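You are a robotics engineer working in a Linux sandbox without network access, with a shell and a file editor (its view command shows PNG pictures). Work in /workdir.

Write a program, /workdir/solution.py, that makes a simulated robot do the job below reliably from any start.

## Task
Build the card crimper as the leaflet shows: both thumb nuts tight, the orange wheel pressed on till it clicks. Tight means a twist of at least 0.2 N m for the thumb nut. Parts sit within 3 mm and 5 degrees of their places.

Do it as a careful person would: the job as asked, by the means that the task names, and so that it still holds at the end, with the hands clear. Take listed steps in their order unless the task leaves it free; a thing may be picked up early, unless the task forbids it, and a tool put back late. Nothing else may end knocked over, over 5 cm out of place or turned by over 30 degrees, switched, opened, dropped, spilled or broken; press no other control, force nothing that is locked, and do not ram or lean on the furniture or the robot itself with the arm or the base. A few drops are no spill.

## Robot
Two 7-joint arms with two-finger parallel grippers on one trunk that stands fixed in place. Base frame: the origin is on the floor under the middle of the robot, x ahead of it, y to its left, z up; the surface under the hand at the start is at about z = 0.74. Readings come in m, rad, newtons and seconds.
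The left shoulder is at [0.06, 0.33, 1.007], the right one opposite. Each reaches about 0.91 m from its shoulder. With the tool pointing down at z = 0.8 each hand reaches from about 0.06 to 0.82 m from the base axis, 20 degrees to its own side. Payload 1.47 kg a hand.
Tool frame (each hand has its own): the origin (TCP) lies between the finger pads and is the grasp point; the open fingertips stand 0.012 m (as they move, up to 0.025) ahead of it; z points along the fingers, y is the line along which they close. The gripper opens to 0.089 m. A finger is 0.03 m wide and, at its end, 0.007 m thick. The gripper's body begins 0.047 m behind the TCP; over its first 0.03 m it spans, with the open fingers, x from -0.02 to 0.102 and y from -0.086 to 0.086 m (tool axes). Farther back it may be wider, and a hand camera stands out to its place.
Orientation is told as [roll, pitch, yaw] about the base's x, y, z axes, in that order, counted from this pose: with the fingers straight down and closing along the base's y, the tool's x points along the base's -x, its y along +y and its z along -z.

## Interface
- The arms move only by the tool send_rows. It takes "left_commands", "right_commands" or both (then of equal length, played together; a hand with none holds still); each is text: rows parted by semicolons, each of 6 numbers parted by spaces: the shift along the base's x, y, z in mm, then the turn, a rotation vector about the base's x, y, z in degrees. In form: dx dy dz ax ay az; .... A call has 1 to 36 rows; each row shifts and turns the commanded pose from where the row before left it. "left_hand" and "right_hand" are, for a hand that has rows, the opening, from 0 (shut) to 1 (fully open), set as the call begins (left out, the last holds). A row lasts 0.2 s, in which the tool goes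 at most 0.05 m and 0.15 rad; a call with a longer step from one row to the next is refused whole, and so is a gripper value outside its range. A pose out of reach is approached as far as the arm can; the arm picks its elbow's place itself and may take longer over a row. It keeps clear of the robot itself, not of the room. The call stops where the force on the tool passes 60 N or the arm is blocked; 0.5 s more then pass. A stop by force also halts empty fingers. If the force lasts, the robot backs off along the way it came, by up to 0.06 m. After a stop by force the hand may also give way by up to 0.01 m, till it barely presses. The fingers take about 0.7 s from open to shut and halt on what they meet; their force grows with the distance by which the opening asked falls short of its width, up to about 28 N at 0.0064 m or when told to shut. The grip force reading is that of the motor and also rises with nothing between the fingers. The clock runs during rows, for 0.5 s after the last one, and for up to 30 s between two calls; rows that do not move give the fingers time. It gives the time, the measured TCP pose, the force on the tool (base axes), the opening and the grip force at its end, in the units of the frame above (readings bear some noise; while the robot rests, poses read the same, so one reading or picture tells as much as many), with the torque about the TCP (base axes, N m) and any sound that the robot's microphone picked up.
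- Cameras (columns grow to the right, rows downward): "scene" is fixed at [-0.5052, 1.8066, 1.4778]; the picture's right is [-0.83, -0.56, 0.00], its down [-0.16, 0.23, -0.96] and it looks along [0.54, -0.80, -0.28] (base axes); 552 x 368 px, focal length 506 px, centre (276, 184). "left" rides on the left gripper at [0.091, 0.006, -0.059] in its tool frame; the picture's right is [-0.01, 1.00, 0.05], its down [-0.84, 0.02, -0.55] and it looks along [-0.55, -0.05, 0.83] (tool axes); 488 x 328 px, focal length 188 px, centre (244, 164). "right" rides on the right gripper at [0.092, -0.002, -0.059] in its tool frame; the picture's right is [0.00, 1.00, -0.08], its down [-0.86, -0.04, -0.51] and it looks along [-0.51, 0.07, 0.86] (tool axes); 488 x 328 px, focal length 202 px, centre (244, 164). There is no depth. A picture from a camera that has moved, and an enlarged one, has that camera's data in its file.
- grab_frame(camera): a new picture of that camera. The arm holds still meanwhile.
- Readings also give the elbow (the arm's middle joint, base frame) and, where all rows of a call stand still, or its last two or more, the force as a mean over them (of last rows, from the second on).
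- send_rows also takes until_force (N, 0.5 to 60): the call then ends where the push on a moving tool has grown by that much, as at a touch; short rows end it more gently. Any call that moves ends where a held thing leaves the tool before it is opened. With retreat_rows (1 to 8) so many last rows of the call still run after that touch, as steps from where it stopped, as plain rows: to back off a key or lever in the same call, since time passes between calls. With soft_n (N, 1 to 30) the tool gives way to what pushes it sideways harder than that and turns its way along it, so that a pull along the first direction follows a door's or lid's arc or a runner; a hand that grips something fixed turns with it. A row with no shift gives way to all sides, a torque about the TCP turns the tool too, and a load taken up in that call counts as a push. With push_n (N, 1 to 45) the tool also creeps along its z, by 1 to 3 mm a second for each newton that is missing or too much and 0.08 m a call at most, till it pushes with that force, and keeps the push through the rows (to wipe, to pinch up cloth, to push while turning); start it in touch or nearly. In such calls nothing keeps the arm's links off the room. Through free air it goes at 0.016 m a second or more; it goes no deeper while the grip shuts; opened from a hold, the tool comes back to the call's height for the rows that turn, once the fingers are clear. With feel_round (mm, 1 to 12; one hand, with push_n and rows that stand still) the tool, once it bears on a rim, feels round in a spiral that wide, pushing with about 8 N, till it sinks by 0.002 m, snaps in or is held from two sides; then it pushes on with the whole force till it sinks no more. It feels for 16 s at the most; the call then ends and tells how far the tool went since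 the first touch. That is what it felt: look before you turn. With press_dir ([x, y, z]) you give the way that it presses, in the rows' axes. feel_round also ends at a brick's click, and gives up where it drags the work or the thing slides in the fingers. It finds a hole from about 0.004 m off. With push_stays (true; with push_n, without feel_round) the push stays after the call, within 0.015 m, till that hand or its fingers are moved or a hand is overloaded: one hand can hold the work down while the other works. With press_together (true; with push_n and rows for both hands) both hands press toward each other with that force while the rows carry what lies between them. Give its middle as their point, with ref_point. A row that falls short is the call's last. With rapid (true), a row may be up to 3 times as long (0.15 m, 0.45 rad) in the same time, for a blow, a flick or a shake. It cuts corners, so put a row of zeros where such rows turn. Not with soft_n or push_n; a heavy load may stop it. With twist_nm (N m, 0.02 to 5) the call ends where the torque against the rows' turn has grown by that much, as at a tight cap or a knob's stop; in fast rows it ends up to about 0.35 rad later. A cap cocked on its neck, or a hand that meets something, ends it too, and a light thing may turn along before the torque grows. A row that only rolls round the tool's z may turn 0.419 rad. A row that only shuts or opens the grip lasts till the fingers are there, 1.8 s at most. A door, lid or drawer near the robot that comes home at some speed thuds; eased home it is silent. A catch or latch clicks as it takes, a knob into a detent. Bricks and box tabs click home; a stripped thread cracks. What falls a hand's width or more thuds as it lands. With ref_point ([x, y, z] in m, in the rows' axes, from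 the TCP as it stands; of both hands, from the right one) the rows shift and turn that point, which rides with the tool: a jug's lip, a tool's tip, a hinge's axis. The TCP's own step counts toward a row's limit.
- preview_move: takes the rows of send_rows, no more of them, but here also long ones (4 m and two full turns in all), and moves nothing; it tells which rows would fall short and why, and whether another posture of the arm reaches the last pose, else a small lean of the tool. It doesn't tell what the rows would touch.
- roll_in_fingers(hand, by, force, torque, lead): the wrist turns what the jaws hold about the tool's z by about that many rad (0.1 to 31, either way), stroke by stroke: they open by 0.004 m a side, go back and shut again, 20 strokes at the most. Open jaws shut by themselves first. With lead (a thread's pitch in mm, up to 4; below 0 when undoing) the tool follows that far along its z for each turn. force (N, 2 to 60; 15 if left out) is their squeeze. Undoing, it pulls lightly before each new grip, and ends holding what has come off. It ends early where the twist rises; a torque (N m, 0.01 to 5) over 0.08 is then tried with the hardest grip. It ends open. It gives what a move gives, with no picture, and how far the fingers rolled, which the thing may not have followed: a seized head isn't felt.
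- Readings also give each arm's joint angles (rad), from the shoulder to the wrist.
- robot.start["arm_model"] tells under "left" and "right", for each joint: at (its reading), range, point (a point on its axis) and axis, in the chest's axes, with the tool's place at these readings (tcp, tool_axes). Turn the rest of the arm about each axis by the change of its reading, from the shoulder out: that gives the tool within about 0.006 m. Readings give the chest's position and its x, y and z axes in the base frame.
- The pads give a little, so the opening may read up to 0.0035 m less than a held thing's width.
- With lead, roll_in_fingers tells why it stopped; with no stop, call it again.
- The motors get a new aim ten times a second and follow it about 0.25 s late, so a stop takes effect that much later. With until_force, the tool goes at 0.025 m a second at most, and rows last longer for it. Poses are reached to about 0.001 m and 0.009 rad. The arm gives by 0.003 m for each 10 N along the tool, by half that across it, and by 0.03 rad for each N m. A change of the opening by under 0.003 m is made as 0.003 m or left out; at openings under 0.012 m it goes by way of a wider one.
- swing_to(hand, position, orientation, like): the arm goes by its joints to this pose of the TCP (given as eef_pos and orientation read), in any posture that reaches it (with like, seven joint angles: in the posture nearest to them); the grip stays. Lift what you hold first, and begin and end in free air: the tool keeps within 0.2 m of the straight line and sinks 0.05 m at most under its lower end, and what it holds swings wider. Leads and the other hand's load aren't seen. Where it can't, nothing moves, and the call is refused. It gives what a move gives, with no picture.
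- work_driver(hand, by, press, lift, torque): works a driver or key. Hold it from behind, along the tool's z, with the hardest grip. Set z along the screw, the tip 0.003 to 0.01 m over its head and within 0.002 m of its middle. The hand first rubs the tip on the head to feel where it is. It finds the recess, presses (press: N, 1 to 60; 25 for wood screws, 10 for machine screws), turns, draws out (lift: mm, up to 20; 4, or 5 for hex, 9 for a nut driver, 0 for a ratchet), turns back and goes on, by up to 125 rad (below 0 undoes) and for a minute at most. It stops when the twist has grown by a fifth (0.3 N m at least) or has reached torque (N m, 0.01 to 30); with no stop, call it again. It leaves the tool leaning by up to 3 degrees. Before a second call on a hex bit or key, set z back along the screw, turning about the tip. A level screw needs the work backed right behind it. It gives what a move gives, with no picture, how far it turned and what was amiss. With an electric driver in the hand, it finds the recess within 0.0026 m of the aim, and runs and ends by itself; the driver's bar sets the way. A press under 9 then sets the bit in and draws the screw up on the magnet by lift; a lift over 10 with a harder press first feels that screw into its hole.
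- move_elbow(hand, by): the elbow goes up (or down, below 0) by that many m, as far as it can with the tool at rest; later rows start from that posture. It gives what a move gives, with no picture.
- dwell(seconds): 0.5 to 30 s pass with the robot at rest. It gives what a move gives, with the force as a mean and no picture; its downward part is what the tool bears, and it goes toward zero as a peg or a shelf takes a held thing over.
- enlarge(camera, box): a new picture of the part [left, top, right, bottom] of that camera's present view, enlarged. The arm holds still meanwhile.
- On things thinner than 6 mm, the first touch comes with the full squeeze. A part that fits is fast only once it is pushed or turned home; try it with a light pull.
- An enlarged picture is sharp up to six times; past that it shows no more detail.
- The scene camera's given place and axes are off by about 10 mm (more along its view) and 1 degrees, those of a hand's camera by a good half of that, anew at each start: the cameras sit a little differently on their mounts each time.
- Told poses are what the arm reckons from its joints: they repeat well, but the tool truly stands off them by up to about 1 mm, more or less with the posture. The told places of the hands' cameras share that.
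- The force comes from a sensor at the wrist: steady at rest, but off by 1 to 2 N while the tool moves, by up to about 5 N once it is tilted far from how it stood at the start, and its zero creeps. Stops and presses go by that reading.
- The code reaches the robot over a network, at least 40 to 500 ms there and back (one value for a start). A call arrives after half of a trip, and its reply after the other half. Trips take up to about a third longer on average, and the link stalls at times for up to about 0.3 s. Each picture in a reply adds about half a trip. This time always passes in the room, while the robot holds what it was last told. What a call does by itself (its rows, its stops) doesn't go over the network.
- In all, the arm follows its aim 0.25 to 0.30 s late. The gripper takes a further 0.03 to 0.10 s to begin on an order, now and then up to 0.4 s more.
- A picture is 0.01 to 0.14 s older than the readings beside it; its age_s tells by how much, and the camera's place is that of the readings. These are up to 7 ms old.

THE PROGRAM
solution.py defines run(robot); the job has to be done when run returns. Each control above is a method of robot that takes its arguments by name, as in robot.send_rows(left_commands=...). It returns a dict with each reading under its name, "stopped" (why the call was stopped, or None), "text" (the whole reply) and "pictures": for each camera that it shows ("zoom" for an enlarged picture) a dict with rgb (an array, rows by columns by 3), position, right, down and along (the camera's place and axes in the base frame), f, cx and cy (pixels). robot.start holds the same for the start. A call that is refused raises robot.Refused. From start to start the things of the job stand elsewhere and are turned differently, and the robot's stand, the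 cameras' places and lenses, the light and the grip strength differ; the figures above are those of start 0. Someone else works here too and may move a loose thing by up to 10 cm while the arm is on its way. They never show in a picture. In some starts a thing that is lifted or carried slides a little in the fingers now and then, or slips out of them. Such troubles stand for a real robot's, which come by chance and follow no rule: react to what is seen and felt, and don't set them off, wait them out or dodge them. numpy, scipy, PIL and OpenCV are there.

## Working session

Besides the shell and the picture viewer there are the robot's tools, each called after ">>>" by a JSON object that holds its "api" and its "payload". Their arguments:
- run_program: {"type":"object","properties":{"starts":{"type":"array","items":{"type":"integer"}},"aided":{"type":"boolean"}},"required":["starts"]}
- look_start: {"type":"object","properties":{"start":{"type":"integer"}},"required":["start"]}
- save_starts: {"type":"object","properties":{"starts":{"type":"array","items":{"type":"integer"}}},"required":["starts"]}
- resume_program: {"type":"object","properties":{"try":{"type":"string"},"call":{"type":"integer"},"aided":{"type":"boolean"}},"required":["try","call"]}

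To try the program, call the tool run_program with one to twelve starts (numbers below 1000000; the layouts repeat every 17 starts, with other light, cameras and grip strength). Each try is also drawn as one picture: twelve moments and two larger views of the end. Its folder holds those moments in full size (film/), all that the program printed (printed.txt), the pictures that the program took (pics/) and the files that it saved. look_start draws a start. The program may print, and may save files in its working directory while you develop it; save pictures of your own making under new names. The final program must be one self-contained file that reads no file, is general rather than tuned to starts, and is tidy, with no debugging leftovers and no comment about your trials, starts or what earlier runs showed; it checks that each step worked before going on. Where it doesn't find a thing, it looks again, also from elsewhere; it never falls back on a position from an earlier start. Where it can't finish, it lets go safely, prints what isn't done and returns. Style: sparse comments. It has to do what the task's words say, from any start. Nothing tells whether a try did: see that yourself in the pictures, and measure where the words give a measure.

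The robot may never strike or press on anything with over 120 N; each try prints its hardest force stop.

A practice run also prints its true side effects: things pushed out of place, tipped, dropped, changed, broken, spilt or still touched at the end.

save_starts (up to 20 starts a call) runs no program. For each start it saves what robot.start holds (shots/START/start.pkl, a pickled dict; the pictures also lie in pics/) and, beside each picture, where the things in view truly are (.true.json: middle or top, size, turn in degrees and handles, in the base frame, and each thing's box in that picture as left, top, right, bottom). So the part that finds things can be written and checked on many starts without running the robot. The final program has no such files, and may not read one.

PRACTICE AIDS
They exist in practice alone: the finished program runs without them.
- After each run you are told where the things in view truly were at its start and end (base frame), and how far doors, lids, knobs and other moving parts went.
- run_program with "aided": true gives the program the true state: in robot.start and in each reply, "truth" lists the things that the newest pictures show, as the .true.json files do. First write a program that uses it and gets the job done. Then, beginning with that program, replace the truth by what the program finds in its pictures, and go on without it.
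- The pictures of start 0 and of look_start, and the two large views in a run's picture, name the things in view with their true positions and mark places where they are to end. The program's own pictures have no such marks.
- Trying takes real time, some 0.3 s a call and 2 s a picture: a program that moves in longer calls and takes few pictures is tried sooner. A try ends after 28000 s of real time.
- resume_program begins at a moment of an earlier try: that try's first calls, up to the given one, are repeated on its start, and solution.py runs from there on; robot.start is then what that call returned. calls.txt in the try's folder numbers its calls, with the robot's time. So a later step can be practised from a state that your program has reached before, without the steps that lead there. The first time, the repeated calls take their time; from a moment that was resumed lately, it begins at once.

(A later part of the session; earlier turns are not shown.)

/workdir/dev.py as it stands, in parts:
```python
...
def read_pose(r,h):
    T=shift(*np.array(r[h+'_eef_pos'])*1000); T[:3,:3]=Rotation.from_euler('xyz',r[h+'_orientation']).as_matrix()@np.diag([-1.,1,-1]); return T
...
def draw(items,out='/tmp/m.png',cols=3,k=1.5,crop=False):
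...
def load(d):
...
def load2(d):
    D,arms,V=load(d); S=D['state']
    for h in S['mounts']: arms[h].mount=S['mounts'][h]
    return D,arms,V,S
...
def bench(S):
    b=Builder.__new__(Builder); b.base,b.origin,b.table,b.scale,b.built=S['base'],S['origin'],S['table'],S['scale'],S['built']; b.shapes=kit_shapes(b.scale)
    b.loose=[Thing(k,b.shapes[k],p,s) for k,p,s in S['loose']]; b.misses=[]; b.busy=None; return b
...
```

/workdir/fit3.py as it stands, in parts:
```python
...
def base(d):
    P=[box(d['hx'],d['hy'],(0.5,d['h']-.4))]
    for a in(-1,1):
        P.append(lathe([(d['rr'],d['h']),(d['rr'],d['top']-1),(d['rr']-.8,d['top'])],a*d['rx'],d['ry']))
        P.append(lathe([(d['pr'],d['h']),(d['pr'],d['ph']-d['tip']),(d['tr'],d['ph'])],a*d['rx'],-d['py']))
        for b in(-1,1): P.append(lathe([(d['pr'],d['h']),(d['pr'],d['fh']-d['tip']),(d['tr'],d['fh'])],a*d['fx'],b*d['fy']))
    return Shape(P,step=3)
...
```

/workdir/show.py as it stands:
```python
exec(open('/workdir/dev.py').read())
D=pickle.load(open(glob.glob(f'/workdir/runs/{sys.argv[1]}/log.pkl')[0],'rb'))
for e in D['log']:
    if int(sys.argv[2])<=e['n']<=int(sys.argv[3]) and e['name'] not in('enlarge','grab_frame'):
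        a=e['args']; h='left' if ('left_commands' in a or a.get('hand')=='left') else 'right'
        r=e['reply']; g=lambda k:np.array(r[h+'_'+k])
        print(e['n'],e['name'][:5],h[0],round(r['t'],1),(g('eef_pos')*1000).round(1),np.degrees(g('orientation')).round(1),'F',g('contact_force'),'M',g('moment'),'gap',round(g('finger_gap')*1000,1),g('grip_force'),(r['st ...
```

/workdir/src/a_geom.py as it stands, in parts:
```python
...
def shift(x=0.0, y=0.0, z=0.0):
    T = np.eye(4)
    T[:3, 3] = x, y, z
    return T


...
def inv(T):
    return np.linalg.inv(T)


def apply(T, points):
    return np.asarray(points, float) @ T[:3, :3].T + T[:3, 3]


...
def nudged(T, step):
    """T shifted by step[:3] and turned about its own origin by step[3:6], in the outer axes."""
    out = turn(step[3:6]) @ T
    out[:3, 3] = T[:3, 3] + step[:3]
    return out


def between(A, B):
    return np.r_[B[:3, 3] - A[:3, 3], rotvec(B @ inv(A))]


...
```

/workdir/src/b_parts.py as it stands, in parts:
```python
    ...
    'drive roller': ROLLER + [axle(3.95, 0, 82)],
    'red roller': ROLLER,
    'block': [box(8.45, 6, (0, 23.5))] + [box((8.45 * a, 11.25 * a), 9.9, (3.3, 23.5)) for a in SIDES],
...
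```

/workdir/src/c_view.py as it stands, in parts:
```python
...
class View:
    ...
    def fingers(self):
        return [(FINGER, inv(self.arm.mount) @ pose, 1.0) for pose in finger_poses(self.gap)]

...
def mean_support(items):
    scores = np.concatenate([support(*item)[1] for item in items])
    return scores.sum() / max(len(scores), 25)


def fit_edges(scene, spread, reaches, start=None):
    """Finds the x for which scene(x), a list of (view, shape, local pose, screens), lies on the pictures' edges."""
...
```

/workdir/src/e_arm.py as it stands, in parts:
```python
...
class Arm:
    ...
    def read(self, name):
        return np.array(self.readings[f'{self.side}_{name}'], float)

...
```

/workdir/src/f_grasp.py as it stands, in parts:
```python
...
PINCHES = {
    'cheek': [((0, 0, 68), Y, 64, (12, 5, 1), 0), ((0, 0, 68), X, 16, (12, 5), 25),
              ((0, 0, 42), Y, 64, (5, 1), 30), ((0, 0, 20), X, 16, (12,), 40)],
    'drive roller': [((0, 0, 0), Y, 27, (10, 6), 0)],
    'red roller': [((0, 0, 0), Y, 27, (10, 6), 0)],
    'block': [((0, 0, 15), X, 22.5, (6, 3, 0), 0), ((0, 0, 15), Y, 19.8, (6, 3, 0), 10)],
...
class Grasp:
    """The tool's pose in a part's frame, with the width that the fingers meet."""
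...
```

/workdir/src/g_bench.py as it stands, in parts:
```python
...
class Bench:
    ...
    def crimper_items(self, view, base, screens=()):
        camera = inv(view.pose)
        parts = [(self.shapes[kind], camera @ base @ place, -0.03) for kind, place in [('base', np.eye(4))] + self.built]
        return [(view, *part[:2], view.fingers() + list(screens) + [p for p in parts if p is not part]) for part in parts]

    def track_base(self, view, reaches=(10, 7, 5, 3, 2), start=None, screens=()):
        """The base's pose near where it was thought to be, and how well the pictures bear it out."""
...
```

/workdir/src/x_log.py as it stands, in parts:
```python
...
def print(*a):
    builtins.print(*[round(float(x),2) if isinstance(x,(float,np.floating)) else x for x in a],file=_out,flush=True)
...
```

```bash
cd /workdir; for s in 206; do echo == $s; tail -42 runs/024_start$s/log.txt | cut -c1-330; done; echo; echo == 207; tail -32 runs/024_start207/log.txt | cut -c1-250
```

```text
== 206
   [375] stopped in row 23 (right hand): TOUCH
  lowered 7.21 True
   [376] stopped in row 10 (right hand): TOUCH
  lowered 0.21 True
  base 0.72 [ 0.31  0.03 -0.31]
  located 0.74 [ 0.16  0.53 -0.04] 0.27
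  cpu 4.59
STEP nut 0 call 380
   spot nut 0 0.77 [ 495 -268  761] T0 h9.5;
  plan nut right ((0, 0, 11.5), 27.5, 0, 0, 6) cost 0.0 lean 0.0 0.0 gaps 20.0 20.0
  pick 0.7 [ 0.14 -0.14  0.    0.    0.   -0.06]
  held 0.71 [ 1.1  -0.08 -1.05 -0.14  1.05 -0.04]
  base 0.73 [-0.2  -0.44  0.26]
   [400] stopped in row 10 (right hand): TOUCH
  lowered 10.64 True
   [401] stopped in row 13 (right hand): TOUCH
  lowered 3.44 True
   [402] stopped in row 7 (right hand): TOUCH
  lowered 3.44 True
  held 0.7 [-0.    0.03  0.06  0.    0.8  -0.04]
  base 0.74 [-1.45 -3.04  1.61]
  held 0.72 [ 0.08  0.02 -0.04  0.03  0.21 -0.06]
  base 0.71 [-0.12 -0.24 -0.01]
   [415] stopped in row 15 (right hand): TOUCH
  lowered 3.53 True
   [416] stopped in row 7 (right hand): TOUCH
  lowered 3.53 True
TROUBLE Failed('the right arm did not arrive: None')
   [422] stopped in row 6 (right hand): the force on the tool passed its limit at 92 N
e 1332, in put_aside
    self.set_down(arm, *put)
    ~~~~~~~~~~~~~^^^^^^^^^^^
  File "solution.py", line 1321, in set_down
    self.travel(arm, shift(z=18) @ end @ inv(arm.load.pose), rest=3)
    ~~~~~~~~~~~^^^^^^^^^^^^^^^^^^^^^^^^^^^^^^^^^^^^^^^^^^^^^^^^^^^^^
  File "solution.py", line 1014, in travel
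    arm.move(goal, rest=rest, gap=gap)
    ~~~~~~~~^^^^^^^^^^^^^^^^^^^^^^^^^^
  File "solution.py", line 837, in move
    raise Failed(f'the {self.side} arm did not arrive: {stopped}')
<run_path>.Failed: the right arm did not arrive: stopped in row 6 (right hand): the force on the tool passed its limit at 92 N (the readings are from after the stop); the commanded pose is now the measured one


== 207
  located 0.77 [ 0.1  -0.73  2.48] 0.18
   [588] fingers rolled: 16.493 | strokes: 8 | stopped: the twist at the wrist rose to the torque asked for
  base 0.81 [ 0.1  -0.1  -0.19]
  located 0.85 [-0.01  0.05  0.05] 0.13
  cpu 5.68
  turn -58.72
  base 0.2 [-0.97  2.1  -3.75]
find_base [405.11 -80.73 738.31] -54.82 [0.25 0.23 0.83 0.5  0.83 0.51 0.83 0.5 ] 0.83
  turn -25.18
  base 0.32 [-4.05 -3.71 11.61]
find_base [404.14 -81.79 738.31] -60.61 [0.38 0.23 0.81 0.53 0.53 0.81 0.81 0.53] 0.81
  turn -19.39
  base 0.72 [-0.7  -1.89 13.7 ]
  turn -16.89
  base 0.73 [-0.44 -1.1  12.18]
  turn -15.37
  base 0.75 [-0.08 -0.69 11.21]
  turn -14.23
  base 0.73 [-0.19 -0.25 10.85]
  turn -13.87
  base 0.74 [-0.3  -0.58 10.25]
Traceback (most recent call last):
  File "solution.py", line 1628, in run
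    b.next_step(); print('  cpu',time.process_time()-t0)
    ~~~~~~~~~~~^^
  File "solution.py", line 1569, in next_step
    self.turn_crimper(-80)
    ~~~~~~~~~~~~~~~~~^^^^^
  File "solution.py", line 1513, in turn_crimper
    raise Failed('the crimper could not be turned')
<run_path>.Failed: the crimper could not be turned
```

```bash
cd /workdir && for s in $(seq 204 215); do echo == $s; grep -E "TROUBLE|LOST|miss|heard|find_base" runs/024_start$s/log.txt | grep -v "^find_base" | cut -c1-200 | uniq -c | head -12; done
```

```text
== 204
      1    [346] heard: thud
      1 TROUBLE Lost('the feed table is not where it was')
      1    [386] heard: thud
      1 TROUBLE Lost('the feed table is not where it was')
      2 TROUBLE Failed('the left arm cannot get there: it found no way there; nothing moved')
== 205
      1    [534] heard: snap
== 206
      1 TROUBLE Failed('the top bar does not go in')
      1 TROUBLE Failed('the right arm did not arrive: None')
== 207
      1 TROUBLE Failed('the cheek does not go in')
      1    [333] heard: thud | stopped (left hand): the held thing left the tool
      1 LOST the feed table slipped out of the fingers [572.6  145.4  902.79]
      1 TROUBLE Lost('the feed table slipped out of the fingers')
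      1 TROUBLE Lost('the feed table is not where it was')
      1 TROUBLE Failed('the top bar does not go in')
== 208
      2 TROUBLE Failed('the cheek does not go in')
      1    [563] heard: snap
== 209
      9 TROUBLE Lost('the drive roller is not where it was')
== 210
      1 TROUBLE Failed('the top bar does not go in')
      1    [535] heard: snap
== 211
      1    [513] heard: snap
== 212
      1 TROUBLE Failed('the cheek does not go in')
      1 TROUBLE Lost('the block is not where it was')
      1    [585] heard: snap
== 213
      1   miss [-0.32  0.3  -0.2  -0.05  0.3  -0.25] 9.7 21.18
      1 TROUBLE Failed('the block was not gripped')
      1 TROUBLE Lost('the block is not where it was')
      1    [521] heard: snap
== 214
      2 TROUBLE Failed('the cheek does not go in')
      1 LOST the cheek slipped out of the fingers [482.84  38.09 934.87]
      1 TROUBLE Lost('the cheek is not at its place')
      4 TROUBLE Failed('the cheek does not go in')
      1 LOST the top bar slipped out of the fingers [608.19 260.9  795.55]
      1 TROUBLE Lost('the top bar slipped out of the fingers')
      1    [839] heard: snap
== 215
      1 TROUBLE Lost('the block is not where it was')
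      2 TROUBLE Failed('the top bar does not go in')
      1    [615] heard: snap
```

```bash
cd /workdir && for s in $(seq 205 208) $(seq 210 215); do echo == $s $(grep calib runs/024_start$s/log.txt | tail -1 | sed 's/.*\] \(-\?[0-9.]*\) \([0-9.]*\) \[.*/\2/'); awk '/STEP nut/{p=1} /turn/{p=0} p' runs/024_start$s/log.txt | grep -E "lowered|located|rolled" | sed -E 's/.*fingers rolled: ([0-9.]*).*strokes: ([0-9]*).*(torque|$)/R\1\3/; s/  lowered (.*) (T|F).*/L\1\2/; s/  located ([0-9.]*) \[.* +(-?[0-9.]+) *\] (.*)/h\2/' | tr '\n' ' '; echo; done; python3 show.py 024_start206 398 422 | cut -c1-200
```

```text
== 205 104.8
L1.47T h0.37 h5.83 R18.326 h2.69 R14.521 h0.24 L8.61T L8.31T L8.66T L9.46T L8.45T L0.35F h0.63 h6.01 R18.675 h2.47 R14.626 h0.25 
== 206 106.8
L10.64T L3.44T L3.44T L3.53T L3.53T 
== 207 101.45
L7.38T L-0.82F h-0.08 h5.29 R18.326 h2.36 R15.882 h-0.04 L-0.48F h-0.05 h5.6 R18.5 h2.48 R16.493 h0.05 
== 208 105.85
L9.48T L0.08F h0.89 h6.35 R18.5 h2.78 R15.237 h0.55 L9.68T L0.28T h0.95 h6.15 R18.5 h2.97 R15.411 h0.68 
== 210 96.59
L8.0T L0.0F h-0.02 h5.69 R18.5 h2.96 R17.593 h0.08 L0.3F h-0.12 h5.32 R18.326 h2.4 R17.436 h0.23 
== 211 95.1
L7.54T L-1.16F h-0.84 h4.47 R18.5 h1.32 R12.689 h-0.23 L8.04T L-0.66F h-0.38 h4.47 R18.5 h2.11 R13.736 h0.01 
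== 212 99.79
L0.9T h0.9 h6.51 R18.675 h3.17 R18.012 h0.46 L1.13T h0.63 h6.28 R18.326 h3.44 R18.326 h0.69 R0.349 h0.6 
== 213 94.04
L0.26T h1.49 h6.76 R18.5 h3.97 R18.5 h0.49 R4.52 h0.41 L0.73T h1.18 h6.9 R18.326 h3.67 R18.326 h1.15 R4.451 h0.31 
== 214 93.04
L8.6T L1.6T L1.6F h1.29 h6.26 R18.675 h3.03 R18.675 h0.5 R4.136 h0.41 L6.11T L0.41T h0.78 h6.37 R18.326 h3.6 R18.326 h0.67 R5.079 h0.15 
== 215 106.91
L0.75T h0.98 h6.53 R18.326 h3.32 R17.453 h0.3 L0.23F h0.89 h6.44 R18.5 h3.14 R17.191 h0.45 
399 send_ r 779.8 [364.5   5.6 900.6] [  -0.1   -1.1 -125.4] F [-0.9  0.2  0.7] M [-0.04 -0.14  0.  ] gap 28.8 28.1 
400 send_ r 782.5 [365.4   5.9 897.3] [  -0.1   -0.6 -125.4] F [-1.   0.2  0.8] M [-0.03 -0.16 -0.02] gap 28.8 27.6 stopped in row 10 (right hand): the force on the tool changed by as mu
401 send_ r 785.7 [362.5   7.1 890.1] [  -0.3   -1.3 -126. ] F [-0.6  0.2  1.3] M [-0.01 -0.14  0.  ] gap 28.8 27.8 stopped in row 13 (right hand): the force on the tool changed by as mu
402 send_ r 787.8 [362.4   7.  890.1] [  -0.3   -1.1 -125.5] F [-0.8  2.8  0.7] M [-0.03 -0.19 -0.01] gap 28.8 28.2 stopped in row 7 (right hand): the force on the tool changed by as muc
403 send_ r 789.6 [362.2   4.5 910.1] [  -0.3   -1.2 -125.5] F [-0.7 -0.1  0.3] M [ 0.   -0.12 -0.02] gap 28.8 28.0 
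404 send_ r 790.5 [362.4   4.5 914.8] [  -0.3   -1.2 -125.5] F [-0.9  0.2  0.3] M [-0.04 -0.15 -0.01] gap 28.8 28.3 
405 swing r 791.8 [362.9   5.8 915.1] [  -0.3   -1.3 -125.5] F [-1.   0.   0.3] M [-0.01 -0.17 -0.01] gap 28.8 27.8 
406 send_ r 793.3 [362.3   5.7 910. ] [   0.    -0.8 -126. ] F [-0.9  0.2  0.6] M [-0.04 -0.14 -0.01] gap 28.8 28.0 
409 send_ r 795.5 [362.7   6.4 915. ] [   0.    -0.8 -126. ] F [-1.   0.2  0.5] M [-0.03 -0.15 -0.01] gap 28.8 28.2 
410 swing r 796.8 [360.1   2.2 915.5] [  -0.3   -1.9 -124.1] F [-0.7  0.1  0.5] M [-0.03 -0.12 -0.01] gap 28.8 28.3 
411 send_ r 798.2 [359.1   3.1 909.8] [  -0.3   -1.9 -124.2] F [-0.9  0.3  0.6] M [-0.05 -0.15 -0.01] gap 28.8 28.3 
414 send_ r 801.4 [358.8   3.  900.8] [  -0.3   -1.9 -124.2] F [-0.8  0.1  0.5] M [-0.02 -0.14 -0.01] gap 28.8 27.8 
415 send_ r 805.0 [359.5   3.5 890.2] [   0.1   -2.  -124.1] F [-0.8  0.7  1.1] M [ 0.07 -0.17  0.01] gap 28.8 27.5 stopped in row 15 (right hand): the force on the tool changed by as mu
416 send_ r 807.0 [359.5   3.4 890.2] [  -0.2   -1.7 -124.1] F [-0.8  2.7  0.8] M [ 0.03 -0.11 -0.01] gap 28.8 27.9 stopped in row 7 (right hand): the force on the tool changed by as muc
417 send_ r 808.7 [357.5   0.2 901.1] [  -0.9   -1.9 -124.1] F [ -0.2  -1.  -21.3] M [0.41 0.16 0.  ] gap 28.8 27.6 
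418 send_ r 809.6 [357.7  -0.1 905.7] [  -1.1   -1.8 -124.1] F [ -0.9  -0.5 -21.1] M [ 0.44  0.12 -0.01] gap 28.8 28.0 
419 swing r 810.9 [357.7   0.4 905.4] [  -0.9   -2.  -124.2] F [ -0.8  -0.8 -21.5] M [ 0.5   0.08 -0.04] gap 28.8 27.7 
420 send_ r 811.8 [357.6  -0.6 919.5] [  -0.9   -2.4 -124.2] F [ -0.8  -1.6 -21.5] M [ 0.37  0.17 -0.02] gap 29.1 27.6 
421 swing r 813.3 [ 396.8 -359.   912.8] [ -0.7  -2.5 165.3] F [ -0.7  -0.3 -19.9] M [ 0.28 -0.09  0.03] gap 27.7 26.2 
422 send_ r 815.1 [ 415.9 -360.   877.5] [  0.4   0.7 164.8] F [ -1.4   0.8 -12.9] M [-0.05  0.05 -0.08] gap 27.2 24.5 stopped in row 6 (right hand): the force on the tool passed its limit 
```

```bash
cd /workdir; python3 - <<'E'
import pickle,collections,re
c=collections.Counter()
for s in (206,214):
    D=pickle.load(open(f'runs/024_start{s}/log.pkl','rb'))
    for e in D['log']:
        st=e['reply'].get('stopped')
        if st: c[re.sub(r'\d+','N',st).replace('left hand','X').replace('right hand','X')]+=1
for k,v in c.items(): print(v,k)
E
for s in $(seq 204 215); do echo == $s; grep -E "STEP|lowered|TROUBLE" runs/024_start$s/log.txt | awk '/STEP nut/{exit} 1' | sed -E 's/  lowered (.*) (T|F).*/\1\2/; s/STEP (.*) [0-9] call (.*)/|\1@\2/; s/TROUBLE.*/!!/; s/drive roller/dr/; s/red roller/rr/; s/feed table/ft/; s/top bar/tb/; s/cheek/ch/; s/block/bl/; s/(\.[0-9])[0-9]/\1/' | tr '\n' ' '; echo; done
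```

```text
75 stopped in row N (X): the force on the tool changed by as much as was asked; the commanded pose now lies on the row's line, as far along as the tool got
1 stopped in row N (X): the force on the tool passed its limit at N N (the readings are from after the stop); the commanded pose is now the measured one
1 stopped (X): the held thing left the tool; the commanded pose is now the measured one
1 stopped in row N (X): the held thing left the tool; the commanded pose is now the measured one
2 the twist at the wrist rose to the torque asked for
== 204
|ch@100 110.2T 96.7T 96.6T 111.3T 0.1F |ch@136 110.5T 111.4T 96.5T 96.6T 111.2T 95.9T -0.0F |dr@179 0.0F |rr@207 -0.6F |bl@233 -1.8F |bl@259 18.7T 18.8T 22.5T -2.9F |ft@295 9.9T 0.0T |ft@322 3.2T 3.1T |ft@344 !! |ft@363 1.6T 1.3T |ft@384 !! |ft@479 !! -4.3F |ft@499 !! -5.2F |ft@520 -0.6F |ft@542 -0.3T |ft@563 0.4T 
== 205
|ch@100 95.5T 95.1T 95.6T 94.7T 94.7T -1.3F |ch@141 110.1T 95.2T -1.2F |dr@170 -0.0T |rr@197 1.1F |bl@223 -1.4F |bl@252 1.9T -1.3F |ft@282 -0.9F |ft@308 -1.2T |tb@333 7.8T 3.6T 3.6T 22.8T -0.0F 
== 206
|ch@100 112.5T -0.6F |ch@127 97.0T -0.4F |dr@154 0.4T |rr@181 0.1T |bl@206 -1.1F |bl@232 -1.5F |ft@258 -0.4T |ft@284 -0.7T |tb@309 7.5T 7.4T 8.1T 8.4T 8.0T 7.9T !! -1.1F |tb@353 7.2T 0.2T 
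== 207
|ch@100 93.3T 93.6T 93.8T 93.6T 93.6T 93.6T !! -0.0F |ch@144 106.7T -0.6F |ch@173 107.9T 0.5F |dr@201 -0.0F |rr@232 -0.1T |bl@257 19.3T 19.5T 21.8T -2.3T |bl@290 -2.3F |ft@316 !! |ft@345 !! |ft@367 0.2T |ft@394 0.1T |tb@419 8.3T 4.5T 4.5T 8.5T 8.4T 3.8T 3.8T !! -2.1F |tb@467 7.5T 6.8T 20.9T 7.6T 7.5T 21.4T -0.6F 
== 208
|ch@100 111.5T 111.3T 96.8T 96.7T 111.6T 96.9T 96.8T !! -0.5F |ch@145 97.1T 97.0T 97.2T 96.9T 97.0T 97.0T !! -0.7F |ch@190 97.0T 97.2T 96.2T -0.6F |ch@224 111.2T 111.7T -0.7T |dr@258 0.4T |rr@285 -0.4F |bl@310 -1.8F |bl@335 -1.5F |ft@361 11.8T -0.8F |ft@388 -0.7T |tb@413 8.2T 7.1T -0.6F 
== 209
|ch@100 95.2T 94.6T -0.9F |ch@133 95.7T 94.5T 94.7T -0.8F |dr@181 !! |dr@211 !! |dr@241 !! |dr@271 !! |dr@301 !! |dr@331 !! |dr@361 !! |dr@391 !! |dr@421 !! 
== 210
|ch@100 101.6T -0.4T |ch@126 101.5T 87.6T -0.3F |dr@155 -0.5F |rr@183 -0.9F |bl@209 -2.0F |bl@235 -1.6F |ft@261 9.6T 9.3T 10.7T -0.6T |ft@295 9.7T 9.5T 10.8T 10.6T -0.5T |tb@334 7.0T 7.0T 7.2T 7.2T 7.0T 7.0T !! -1.1F |tb@378 7.0T 6.9T 7.3T 5.1T -0.3T 
== 211
|ch@100 100.6T 87.3T 87.3T 87.0T 87.4T 100.7T 86.7T -0.0T |ch@143 98.8T 86.9T 86.9T 100.1T 100.1T -0.5F |dr@185 0.5F |rr@213 -0.6F |bl@239 -1.6F |bl@264 -1.5F |bl@285 -1.4F |ft@310 -0.4F |ft@337 -0.4F |tb@362 6.0T -0.6T 
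== 212
|ch@100 91.2T 91.0T 105.2T 104.4T 91.2T 91.2T !! -1.1F |ch@144 -0.9F |ch@170 105.0T 91.3T 91.2T 105.1T -1.0F |dr@205 0.8F |rr@233 0.4T |bl@258 -2.0F |bl@283 !! |bl@306 -1.1F |bl@326 -2.1F |bl@348 -1.8F |ft@373 -0.8F |ft@399 11.0T -1.2F |tb@425 7.0T -0.7F 
== 213
|ch@100 85.2T -0.7F |ch@130 85.6T -0.5F |dr@158 -0.0T |rr@185 -0.1F |bl@211 -1.7F |bl@237 !! |bl@252 !! |bl@271 -1.8F |ft@296 -0.8T |ft@322 8.4T -0.7F |tb@348 4.2T 3.9T 7.2T 7.2T 3.1T -0.0F 
== 214
|ch@100 84.3T 84.3T 97.4T 97.1T 97.6T 97.4T !! -1.0F |ch@147 98.2T 86.7T 86.7T 97.4T 84.5T 84.4T 97.6T 97.4T !! -1.0F |ch@193 !! |ch@232 84.4T 84.3T 97.1T 96.4T 97.1T 84.1T 84.2T !! -1.2F |ch@276 97.4T 84.6T 84.6T 97.5T 97.6T 84.6T 84.5T !! -1.0F |ch@321 85.2T 84.6T 98.2T -0.7F |ch@356 84.4T 84.3T 97.5T 84.6T 84.6T 97.4T 84.7T 84.6T !! -0.9F |ch@402 84.4T 84.4T 97.4T 84.7T 84.5T 84.5T 84.5T !! -0.9F |ch@447 95.9T 84.2T 84.3T 96.8T 96.8T 83.7T -1.7F |dr@489 0.4F |rr@517 0.3F |bl@543 -1.3F |bl@568 -1.6F |ft@594 -1.3F |ft@621 -0.9F |tb@650 !! |tb@678 -0.9F 
== 215
|ch@100 112.6T 97.8T 97.4T 97.7T 97.6T 96.5T -0.9T |ch@141 97.7T 97.5T 97.9T 97.7T 97.3T -0.9F |dr@183 0.1T |rr@210 -0.6F |bl@235 !! |bl@258 -1.5F |bl@283 -1.8F |ft@308 -0.7F |ft@334 -1.3F |tb@359 3.4T 3.4T 3.4T 3.1T 7.5T 3.7T 3.7T !! -3.1F |tb@417 3.5T 3.4T 3.7T 3.8T 7.9T 7.9T !! -1.4F |tb@467 -0.8F 
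```

```bash
cd /workdir && awk '/STEP cheek 0 call 100/{p=1} /STEP cheek 2/{exit} p' runs/024_start214/log.txt | grep -v TOUCH | cut -c1-160; python3 show.py 024_start214 115 136 | cut -c1-125
```

```text
STEP cheek 0 call 100
   spot cheek 0 0.78 [762 229 794] T0 h7.9;
  plan cheek left ((0, 0, 68), 64, 0, 0, 12) cost 0.0 lean 0.0 0.0 gaps 20.0 20.0
  pick 0.63 [ 0.17 -0.45  0.    0.   -0.   -0.27]
  held 0.83 [-0.51 -0.02  5.96 -0.16 -0.01 -0.12]
  base 0.73 [0.29 0.11 0.07]
  held 0.8 [-0.06 -0.01  0.05  0.01  0.03  0.06]
  base 0.72 [ 0.13  0.03 -0.02]
  lowered 84.33 True
  lowered 84.33 True
  held 0.81 [ 0.04 -0.   -0.05  0.04 -0.04  0.  ]
  base 0.73 [-0.08  0.    0.  ]
  lowered 97.48 True
  lowered 97.18 True
  held 0.8 [ 0.09  0.   -0.08 -0.03 -0.04 -0.02]
  base 0.72 [-0.11 -0.18 -0.  ]
  lowered 97.66 True
  lowered 97.46 True
TROUBLE Failed('the cheek does not go in')
  held 0.79 [ 0.4  -0.14 -0.24 -0.04 -0.16 -0.12]
  lowered -1.07 False
STEP cheek 1 call 147
   spot cheek 0 0.83 [601  -1 786] T0 h-0.4;
  plan cheek left ((0, 0, 68), 64, 0, 0, 12) cost 15.0 lean 0.0 0.0 gaps 20.0 20.0
  pick 0.75 [ 0.38  0.07  0.    0.   -0.    0.22]
  held 0.82 [-1.39 -0.05  0.05 -0.15  0.21 -0.09]
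  base 0.74 [ 0.12  0.25 -0.  ]
  lowered 98.2 True
  lowered 86.7 True
  lowered 86.7 True
  held 0.85 [ 0.07  0.01  2.17  0.04  0.02 -0.01]
  base 0.74 [-0.09 -0.01  0.03]
  lowered 97.43 True
  lowered 84.53 True
  lowered 84.43 True
  held 0.85 [ 0.06  0.   -0.01  0.07 -0.09  0.05]
  base 0.76 [-0.08 -0.09 -0.01]
  lowered 97.64 True
  lowered 97.44 True
TROUBLE Failed('the cheek does not go in')
  held 0.81 [ 0.35 -0.12 -0.26 -0.05 -0.09 -0.17]
  lowered -1.05 False
115 send_ l 272.8 [732.8 232.2 964.9] [  -0.4    0.1 -134.6] F [-0.1  0.1 -0.9] M [-0.02 -0.01  0.  ] gap 59.6 27.8 
116 swing l 276.4 [457.6  45.2 965. ] [-0.1  0.1 61. ] F [ 0.2  0.  -0.6] M [0.01 0.04 0.01] gap 59.6 27.9 
117 send_ l 278.0 [457.6  45.9 943.5] [ 0.2 -0.2 61.1] F [ 0.2  0.1 -0.2] M [-0.02  0.04  0.01] gap 59.6 27.7 
120 send_ l 280.9 [457.8  45.6 948.9] [ 0.1 -0.2 61.1] F [-0.1  0.  -0.4] M [-0.01 -0.01  0.  ] gap 59.6 28.3 
123 send_ l 284.2 [457.9  45.5 940.4] [ 0.1 -0.2 61.1] F [ 0.2  0.1 -0.6] M [-0.02  0.03  0.01] gap 59.6 28.3 
124 send_ l 288.1 [458.3  45.1 921.2] [ 0.  -0.2 61.1] F [0.5 0.  0. ] M [0.05 0.07 0.01] gap 59.6 27.9 stopped in row 16 (le
125 send_ l 289.6 [458.   46.  921.2] [-0.4  0.  61.2] F [0.8 0.2 0.2] M [0.05 0.1  0.01] gap 59.6 27.2 stopped in row 3 (lef
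126 send_ l 291.5 [457.2  45.6 949.7] [-0.3  0.1 61.1] F [ 0.4 -0.2 -0.2] M [0.04 0.07 0.  ] gap 59.6 27.9 
127 send_ l 293.1 [457.3  45.6 949.4] [-0.3  0.1 61.1] F [ 0.7 -0.1 -0.2] M [0.02 0.12 0.  ] gap 59.6 27.6 
130 send_ l 296.4 [457.2  44.9 940.2] [ 0.1  0.1 61.1] F [ 0.4  0.1 -0.6] M [-0.01  0.06  0.01] gap 59.6 27.7 
131 send_ l 299.6 [457.9  44.6 934.3] [-0.3  0.1 61.1] F [ 0.9 -0.1  0.6] M [-0.02  0.08  0.01] gap 59.6 27.9 stopped in row 
132 send_ l 301.7 [457.8  45.4 934. ] [ 0.   0.2 61.1] F [ 0.1  0.4 -0.2] M [ 0.04 -0.02  0.02] gap 59.6 27.7 stopped in row 
133 send_ l 303.4 [457.   45.3 950.4] [ 0.3 -0.1 61.1] F [ 0.6  0.1 -0.2] M [-0.01  0.09  0.  ] gap 59.6 27.8 
134 send_ l 305.0 [456.9  45.3 949.9] [ 0.3 -0.1 61.1] F [ 0.5 -0.2 -0.2] M [0.03 0.08 0.  ] gap 59.6 27.9 
```

```bash
cd /workdir && cat > ins.py <<'E'
exec(open('/workdir/dev.py').read())
import re
def nums(l): return np.array([float(x) for x in re.findall(r'-?\d+\.?\d*',l)])
def events(run):
    """successful insertions: kind, index of views"""
    D,arms,V,S=load2(run); byn={e['n']:e for e in D['log']}
    st=sorted(D['states']); out=[]
    for a,b in zip(st,st[1:]):
        S0,S1=D['states'][a],D['states'][b]; kind,place=S1['built'][-1]
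        vs=[v for v in V if a<v.n<=b]
        ch=[i for i,v in enumerate(vs) if v.tag=='check']; he=[i for i,v in enumerate(vs) if v.tag=='held']
        i=he[-1]; j=[c for c in ch if c>i][0]
        out.append(dict(kind=kind,place=place,S0=S0,S1=S1,held=vs[i],hover=vs[i+1],after=vs[j-1],check=vs[j],calls=[byn[n] for n in range(vs[i+1].n+1,vs[j-1].n)],views=vs))
    return D,arms,out
E
cat > /tmp/t.py <<'E'
exec(open('/workdir/ins.py').read())
for s in range(204,216):
    D,arms,ev=events(f'024_start{s}')
    for e in ev:
        if e['kind']!=sys.argv[1]: continue
        b=bench(e['S0']); b.base=e['S1']['base']; h=e['hover'].arm.side; off=e['hover'].arm.offset
        low=[c for c in e['calls'] if 'until_force' in c['args']][-1]
        T=off@read_pose(low['reply'],h); R=T[:3,:3]
        load=inv(T)@b.base@e['place']
        b1,q=b.track_base(e['hover'],screens=[(b.shapes[e['kind']],inv(e['hover'].arm.mount)@load,1.0)])
        F=(np.array(low['reply'][h+'_contact_force'])-e['calls'][0]['reply'][h+'_contact_force'])@R; M=(np.array(low['reply'][h+'_moment'])-e['calls'][0]['reply'][h+'_moment'])@R
        rod=np.r_[e['place'][0,3],22*b.scale,0]
        print(s,h[0],round(b.scale,2),'moved(tool xy)',((apply(b.base,rod)-apply(b1,rod))@R)[:2],'yaw',round(between(b1,b.base)[5],2),'F',F,'M',M,'rod in tool',apply(inv(T)@b.base,rod)[:2].round(),'centre',apply(inv(T)@b.base,0*X)[0].round())
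E
export OMP_NUM_THREADS=1 OPENBLAS_NUM_THREADS=1; python3 /tmp/t.py cheek
```

```text
204 l 1.05 moved(tool xy) [-0.28  0.33] yaw -0.04 F [-2.58  1.45 -9.72] M [-0.26 -0.1  -0.01] rod in tool [ 0. 24.] centre -58.0
204 l 1.05 moved(tool xy) [0.11 0.26] yaw -0.0 F [-5.28  3.92 -7.24] M [0.14 0.09 0.09] rod in tool [ 0. 24.] centre 58.0Traceback (most recent call last):
  File "/tmp/t.py", line 3, in <module>
    D,arms,ev=events(f'024_start{s}')
              ~~~~~~^^^^^^^^^^^^^^^^^
  File "<string>", line 6, in events
  File "<string>", line 52, in load2
TypeError: 'numpy.ndarray' object is not callable
```

```bash
cd /workdir && sed -i 's/load=inv(T)/ld=inv(T)/; s/mount)@load,/mount)@ld,/' /tmp/t.py; export OMP_NUM_THREADS=1 OPENBLAS_NUM_THREADS=1; python3 /tmp/t.py cheek
```

```text
204 l 1.05 moved(tool xy) [-0.28  0.33] yaw -0.04 F [-2.58  1.45 -9.72] M [-0.26 -0.1  -0.01] rod in tool [ 0. 24.] centre -58.0
204 l 1.05 moved(tool xy) [0.11 0.26] yaw -0.0 F [-5.28  3.92 -7.24] M [0.14 0.09 0.09] rod in tool [ 0. 24.] centre 58.0
205 l 1.05 moved(tool xy) [-0.22  0.09] yaw -0.04 F [-1.9  -0.43 -5.46] M [ 0.1   0.01 -0.03] rod in tool [ -2. -23.] centre 56.0
205 l 1.05 moved(tool xy) [ 0.17 -0.25] yaw 0.1 F [-5.38 -1.56 -6.1 ] M [ 0.24 -0.29  0.16] rod in tool [  1. -23.] centre -57.0
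206 l 1.07 moved(tool xy) [0.11 0.12] yaw 0.05 F [-2.53  1.16 -7.09] M [ 0.15 -0.04  0.09] rod in tool [ -0. -23.] centre 58.0
206 l 1.07 moved(tool xy) [0.49 0.1 ] yaw -0.04 F [-1.51  1.22 -6.7 ] M [-0.06 -0.15  0.  ] rod in tool [ -1. -23.] centre -59.0
207 r 1.01 moved(tool xy) [ 0.14 -0.19] yaw 0.04 F [-1.96  1.07 -9.  ] M [-0.1  -0.08  0.01] rod in tool [  0. -22.] centre 56.0
207 l 1.01 moved(tool xy) [-0.65  0.42] yaw 0.04 F [-4.35  0.98 -8.8 ] M [ 0.11  0.11 -0.08] rod in tool [ -1. -22.] centre -57.0
208 r 1.06 moved(tool xy) [-0.04  0.34] yaw 0.05 F [ 2.98 -0.91 -5.13] M [-0.14 -0.08 -0.04] rod in tool [-12.  23.] centre -70.0
208 l 1.06 moved(tool xy) [-0.12 -0.43] yaw 0.05 F [-1.05  0.1  -1.19] M [ 0.02  0.05 -0.03] rod in tool [  2. -24.] centre -56.0
209 l 1.05 moved(tool xy) [ 0.43 -0.05] yaw -0.09 F [-1.64  0.63 -4.5 ] M [ 0.01 -0.07 -0.04] rod in tool [-0. 23.] centre -58.0
209 l 1.05 moved(tool xy) [ 0.56 -0.15] yaw -0.03 F [-4.89  1.69 -7.9 ] M [ 0.08 -0.37 -0.1 ] rod in tool [-0. 23.] centre 57.0
210 l 0.97 moved(tool xy) [-0.18  0.49] yaw 0.16 F [ 0.34 -0.61 -0.81] M [ 0.14 -0.04  0.01] rod in tool [  1. -21.] centre 54.0
210 l 0.97 moved(tool xy) [-0.04  0.  ] yaw 0.08 F [-4.41  1.67 -7.58] M [ 0.16  0.13 -0.04] rod in tool [  0. -22.] centre -53.0
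211 l 0.95 moved(tool xy) [-0.2  -0.07] yaw 0.02 F [-0.05  0.13 -0.7 ] M [0.03 0.01 0.  ] rod in tool [21.  1.] centre -0.0
211 l 0.95 moved(tool xy) [ 0.11 -0.18] yaw 0.13 F [-3.16  1.32 -6.59] M [ 0.11  0.02 -0.06] rod in tool [  0. -21.] centre -52.0
212 l 1.0 moved(tool xy) [ 0.83 -0.24] yaw 0.07 F [-1.14 -0.58 -6.61] M [ 0.19 -0.06 -0.02] rod in tool [-1. 22.] centre -56.0
212 l 1.0 moved(tool xy) [ 0.35 -0.17] yaw -0.0 F [-0.7  -2.42 -5.5 ] M [ 0.1  -0.11  0.01] rod in tool [ 0. 22.] centre 55.0
213 l 0.94 moved(tool xy) [-0.38 -0.34] yaw 0.0 F [-3.18  1.02 -5.79] M [-0.21 -0.02 -0.04] rod in tool [ -0. -20.] centre 52.0
213 l 0.94 moved(tool xy) [-0.05 -0.3 ] yaw 0.01 F [-4.51  1.45 -6.  ] M [-0.2   0.03 -0.05] rod in tool [ -0. -20.] centre -52.0
214 l 0.93 moved(tool xy) [ 0.63 -0.35] yaw -0.15 F [-0.28 -2.51 -6.99] M [-0.1   0.15  0.03] rod in tool [21.  0.] centre 0.0
214 l 0.93 moved(tool xy) [ 0.17 -0.03] yaw -0.04 F [-2.28 -0.09 -5.18] M [ 0.03 -0.16  0.11] rod in tool [-10. -20.] centre -61.0
215 l 1.07 moved(tool xy) [0.57 0.46] yaw 0.04 F [-0.81  0.12 -1.7 ] M [-0.09 -0.02 -0.01] rod in tool [ 1. 25.] centre -58.0
215 l 1.07 moved(tool xy) [ 0.52 -0.03] yaw 0.05 F [-0.74 -2.26 -7.63] M [0.14 0.03 0.  ] rod in tool [ -0. -25.] centre -59.0
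```

```bash
cd /workdir && cat > /tmp/t.py <<'E'
exec(open('/workdir/ins.py').read())
D,arms,V,S=load2('024_start214')
b=bench(D['states'][100])
held=[v for v in V if v.n==128][0]; hov=[v for v in V if v.n==129][0]
ld=shift(-0.5,0,6)@inv(Grasp(PINCHES['cheek'][0],b.scale,1,0,0,12).tool); sh=b.shapes['cheek']; m=held.arm.mount
sc=lambda x:[(held,sh,inv(m)@nudged(ld,x),held.fingers())]
x=fit_edges(sc,(4,1,5,2,8,2),(10,7,5,3,2,2)); print(x,mean_support(sc(x))); ld=nudged(ld,x)
scr=[(sh,inv(m)@ld,0.0)]
b.base,q=b.track_base(hov,screens=scr); print(q,held.rgb.shape,held.f,hov.f)
items=[(v,sh,inv(m)@ld,v.fingers()) for v in (held,hov)]+b.crimper_items(held,b.base,scr)+b.crimper_items(hov,b.base,scr)
draw(items,cols=1,k=2.4)
E
export OMP_NUM_THREADS=1 OPENBLAS_NUM_THREADS=1; python3 /tmp/t.py
```

```text
[-0.04  0.08 -0.05 -0.12 -0.03 -0.07] 0.8086474907914226
0.7274693190477143 (328, 488, 3) 530.8 381.0
```

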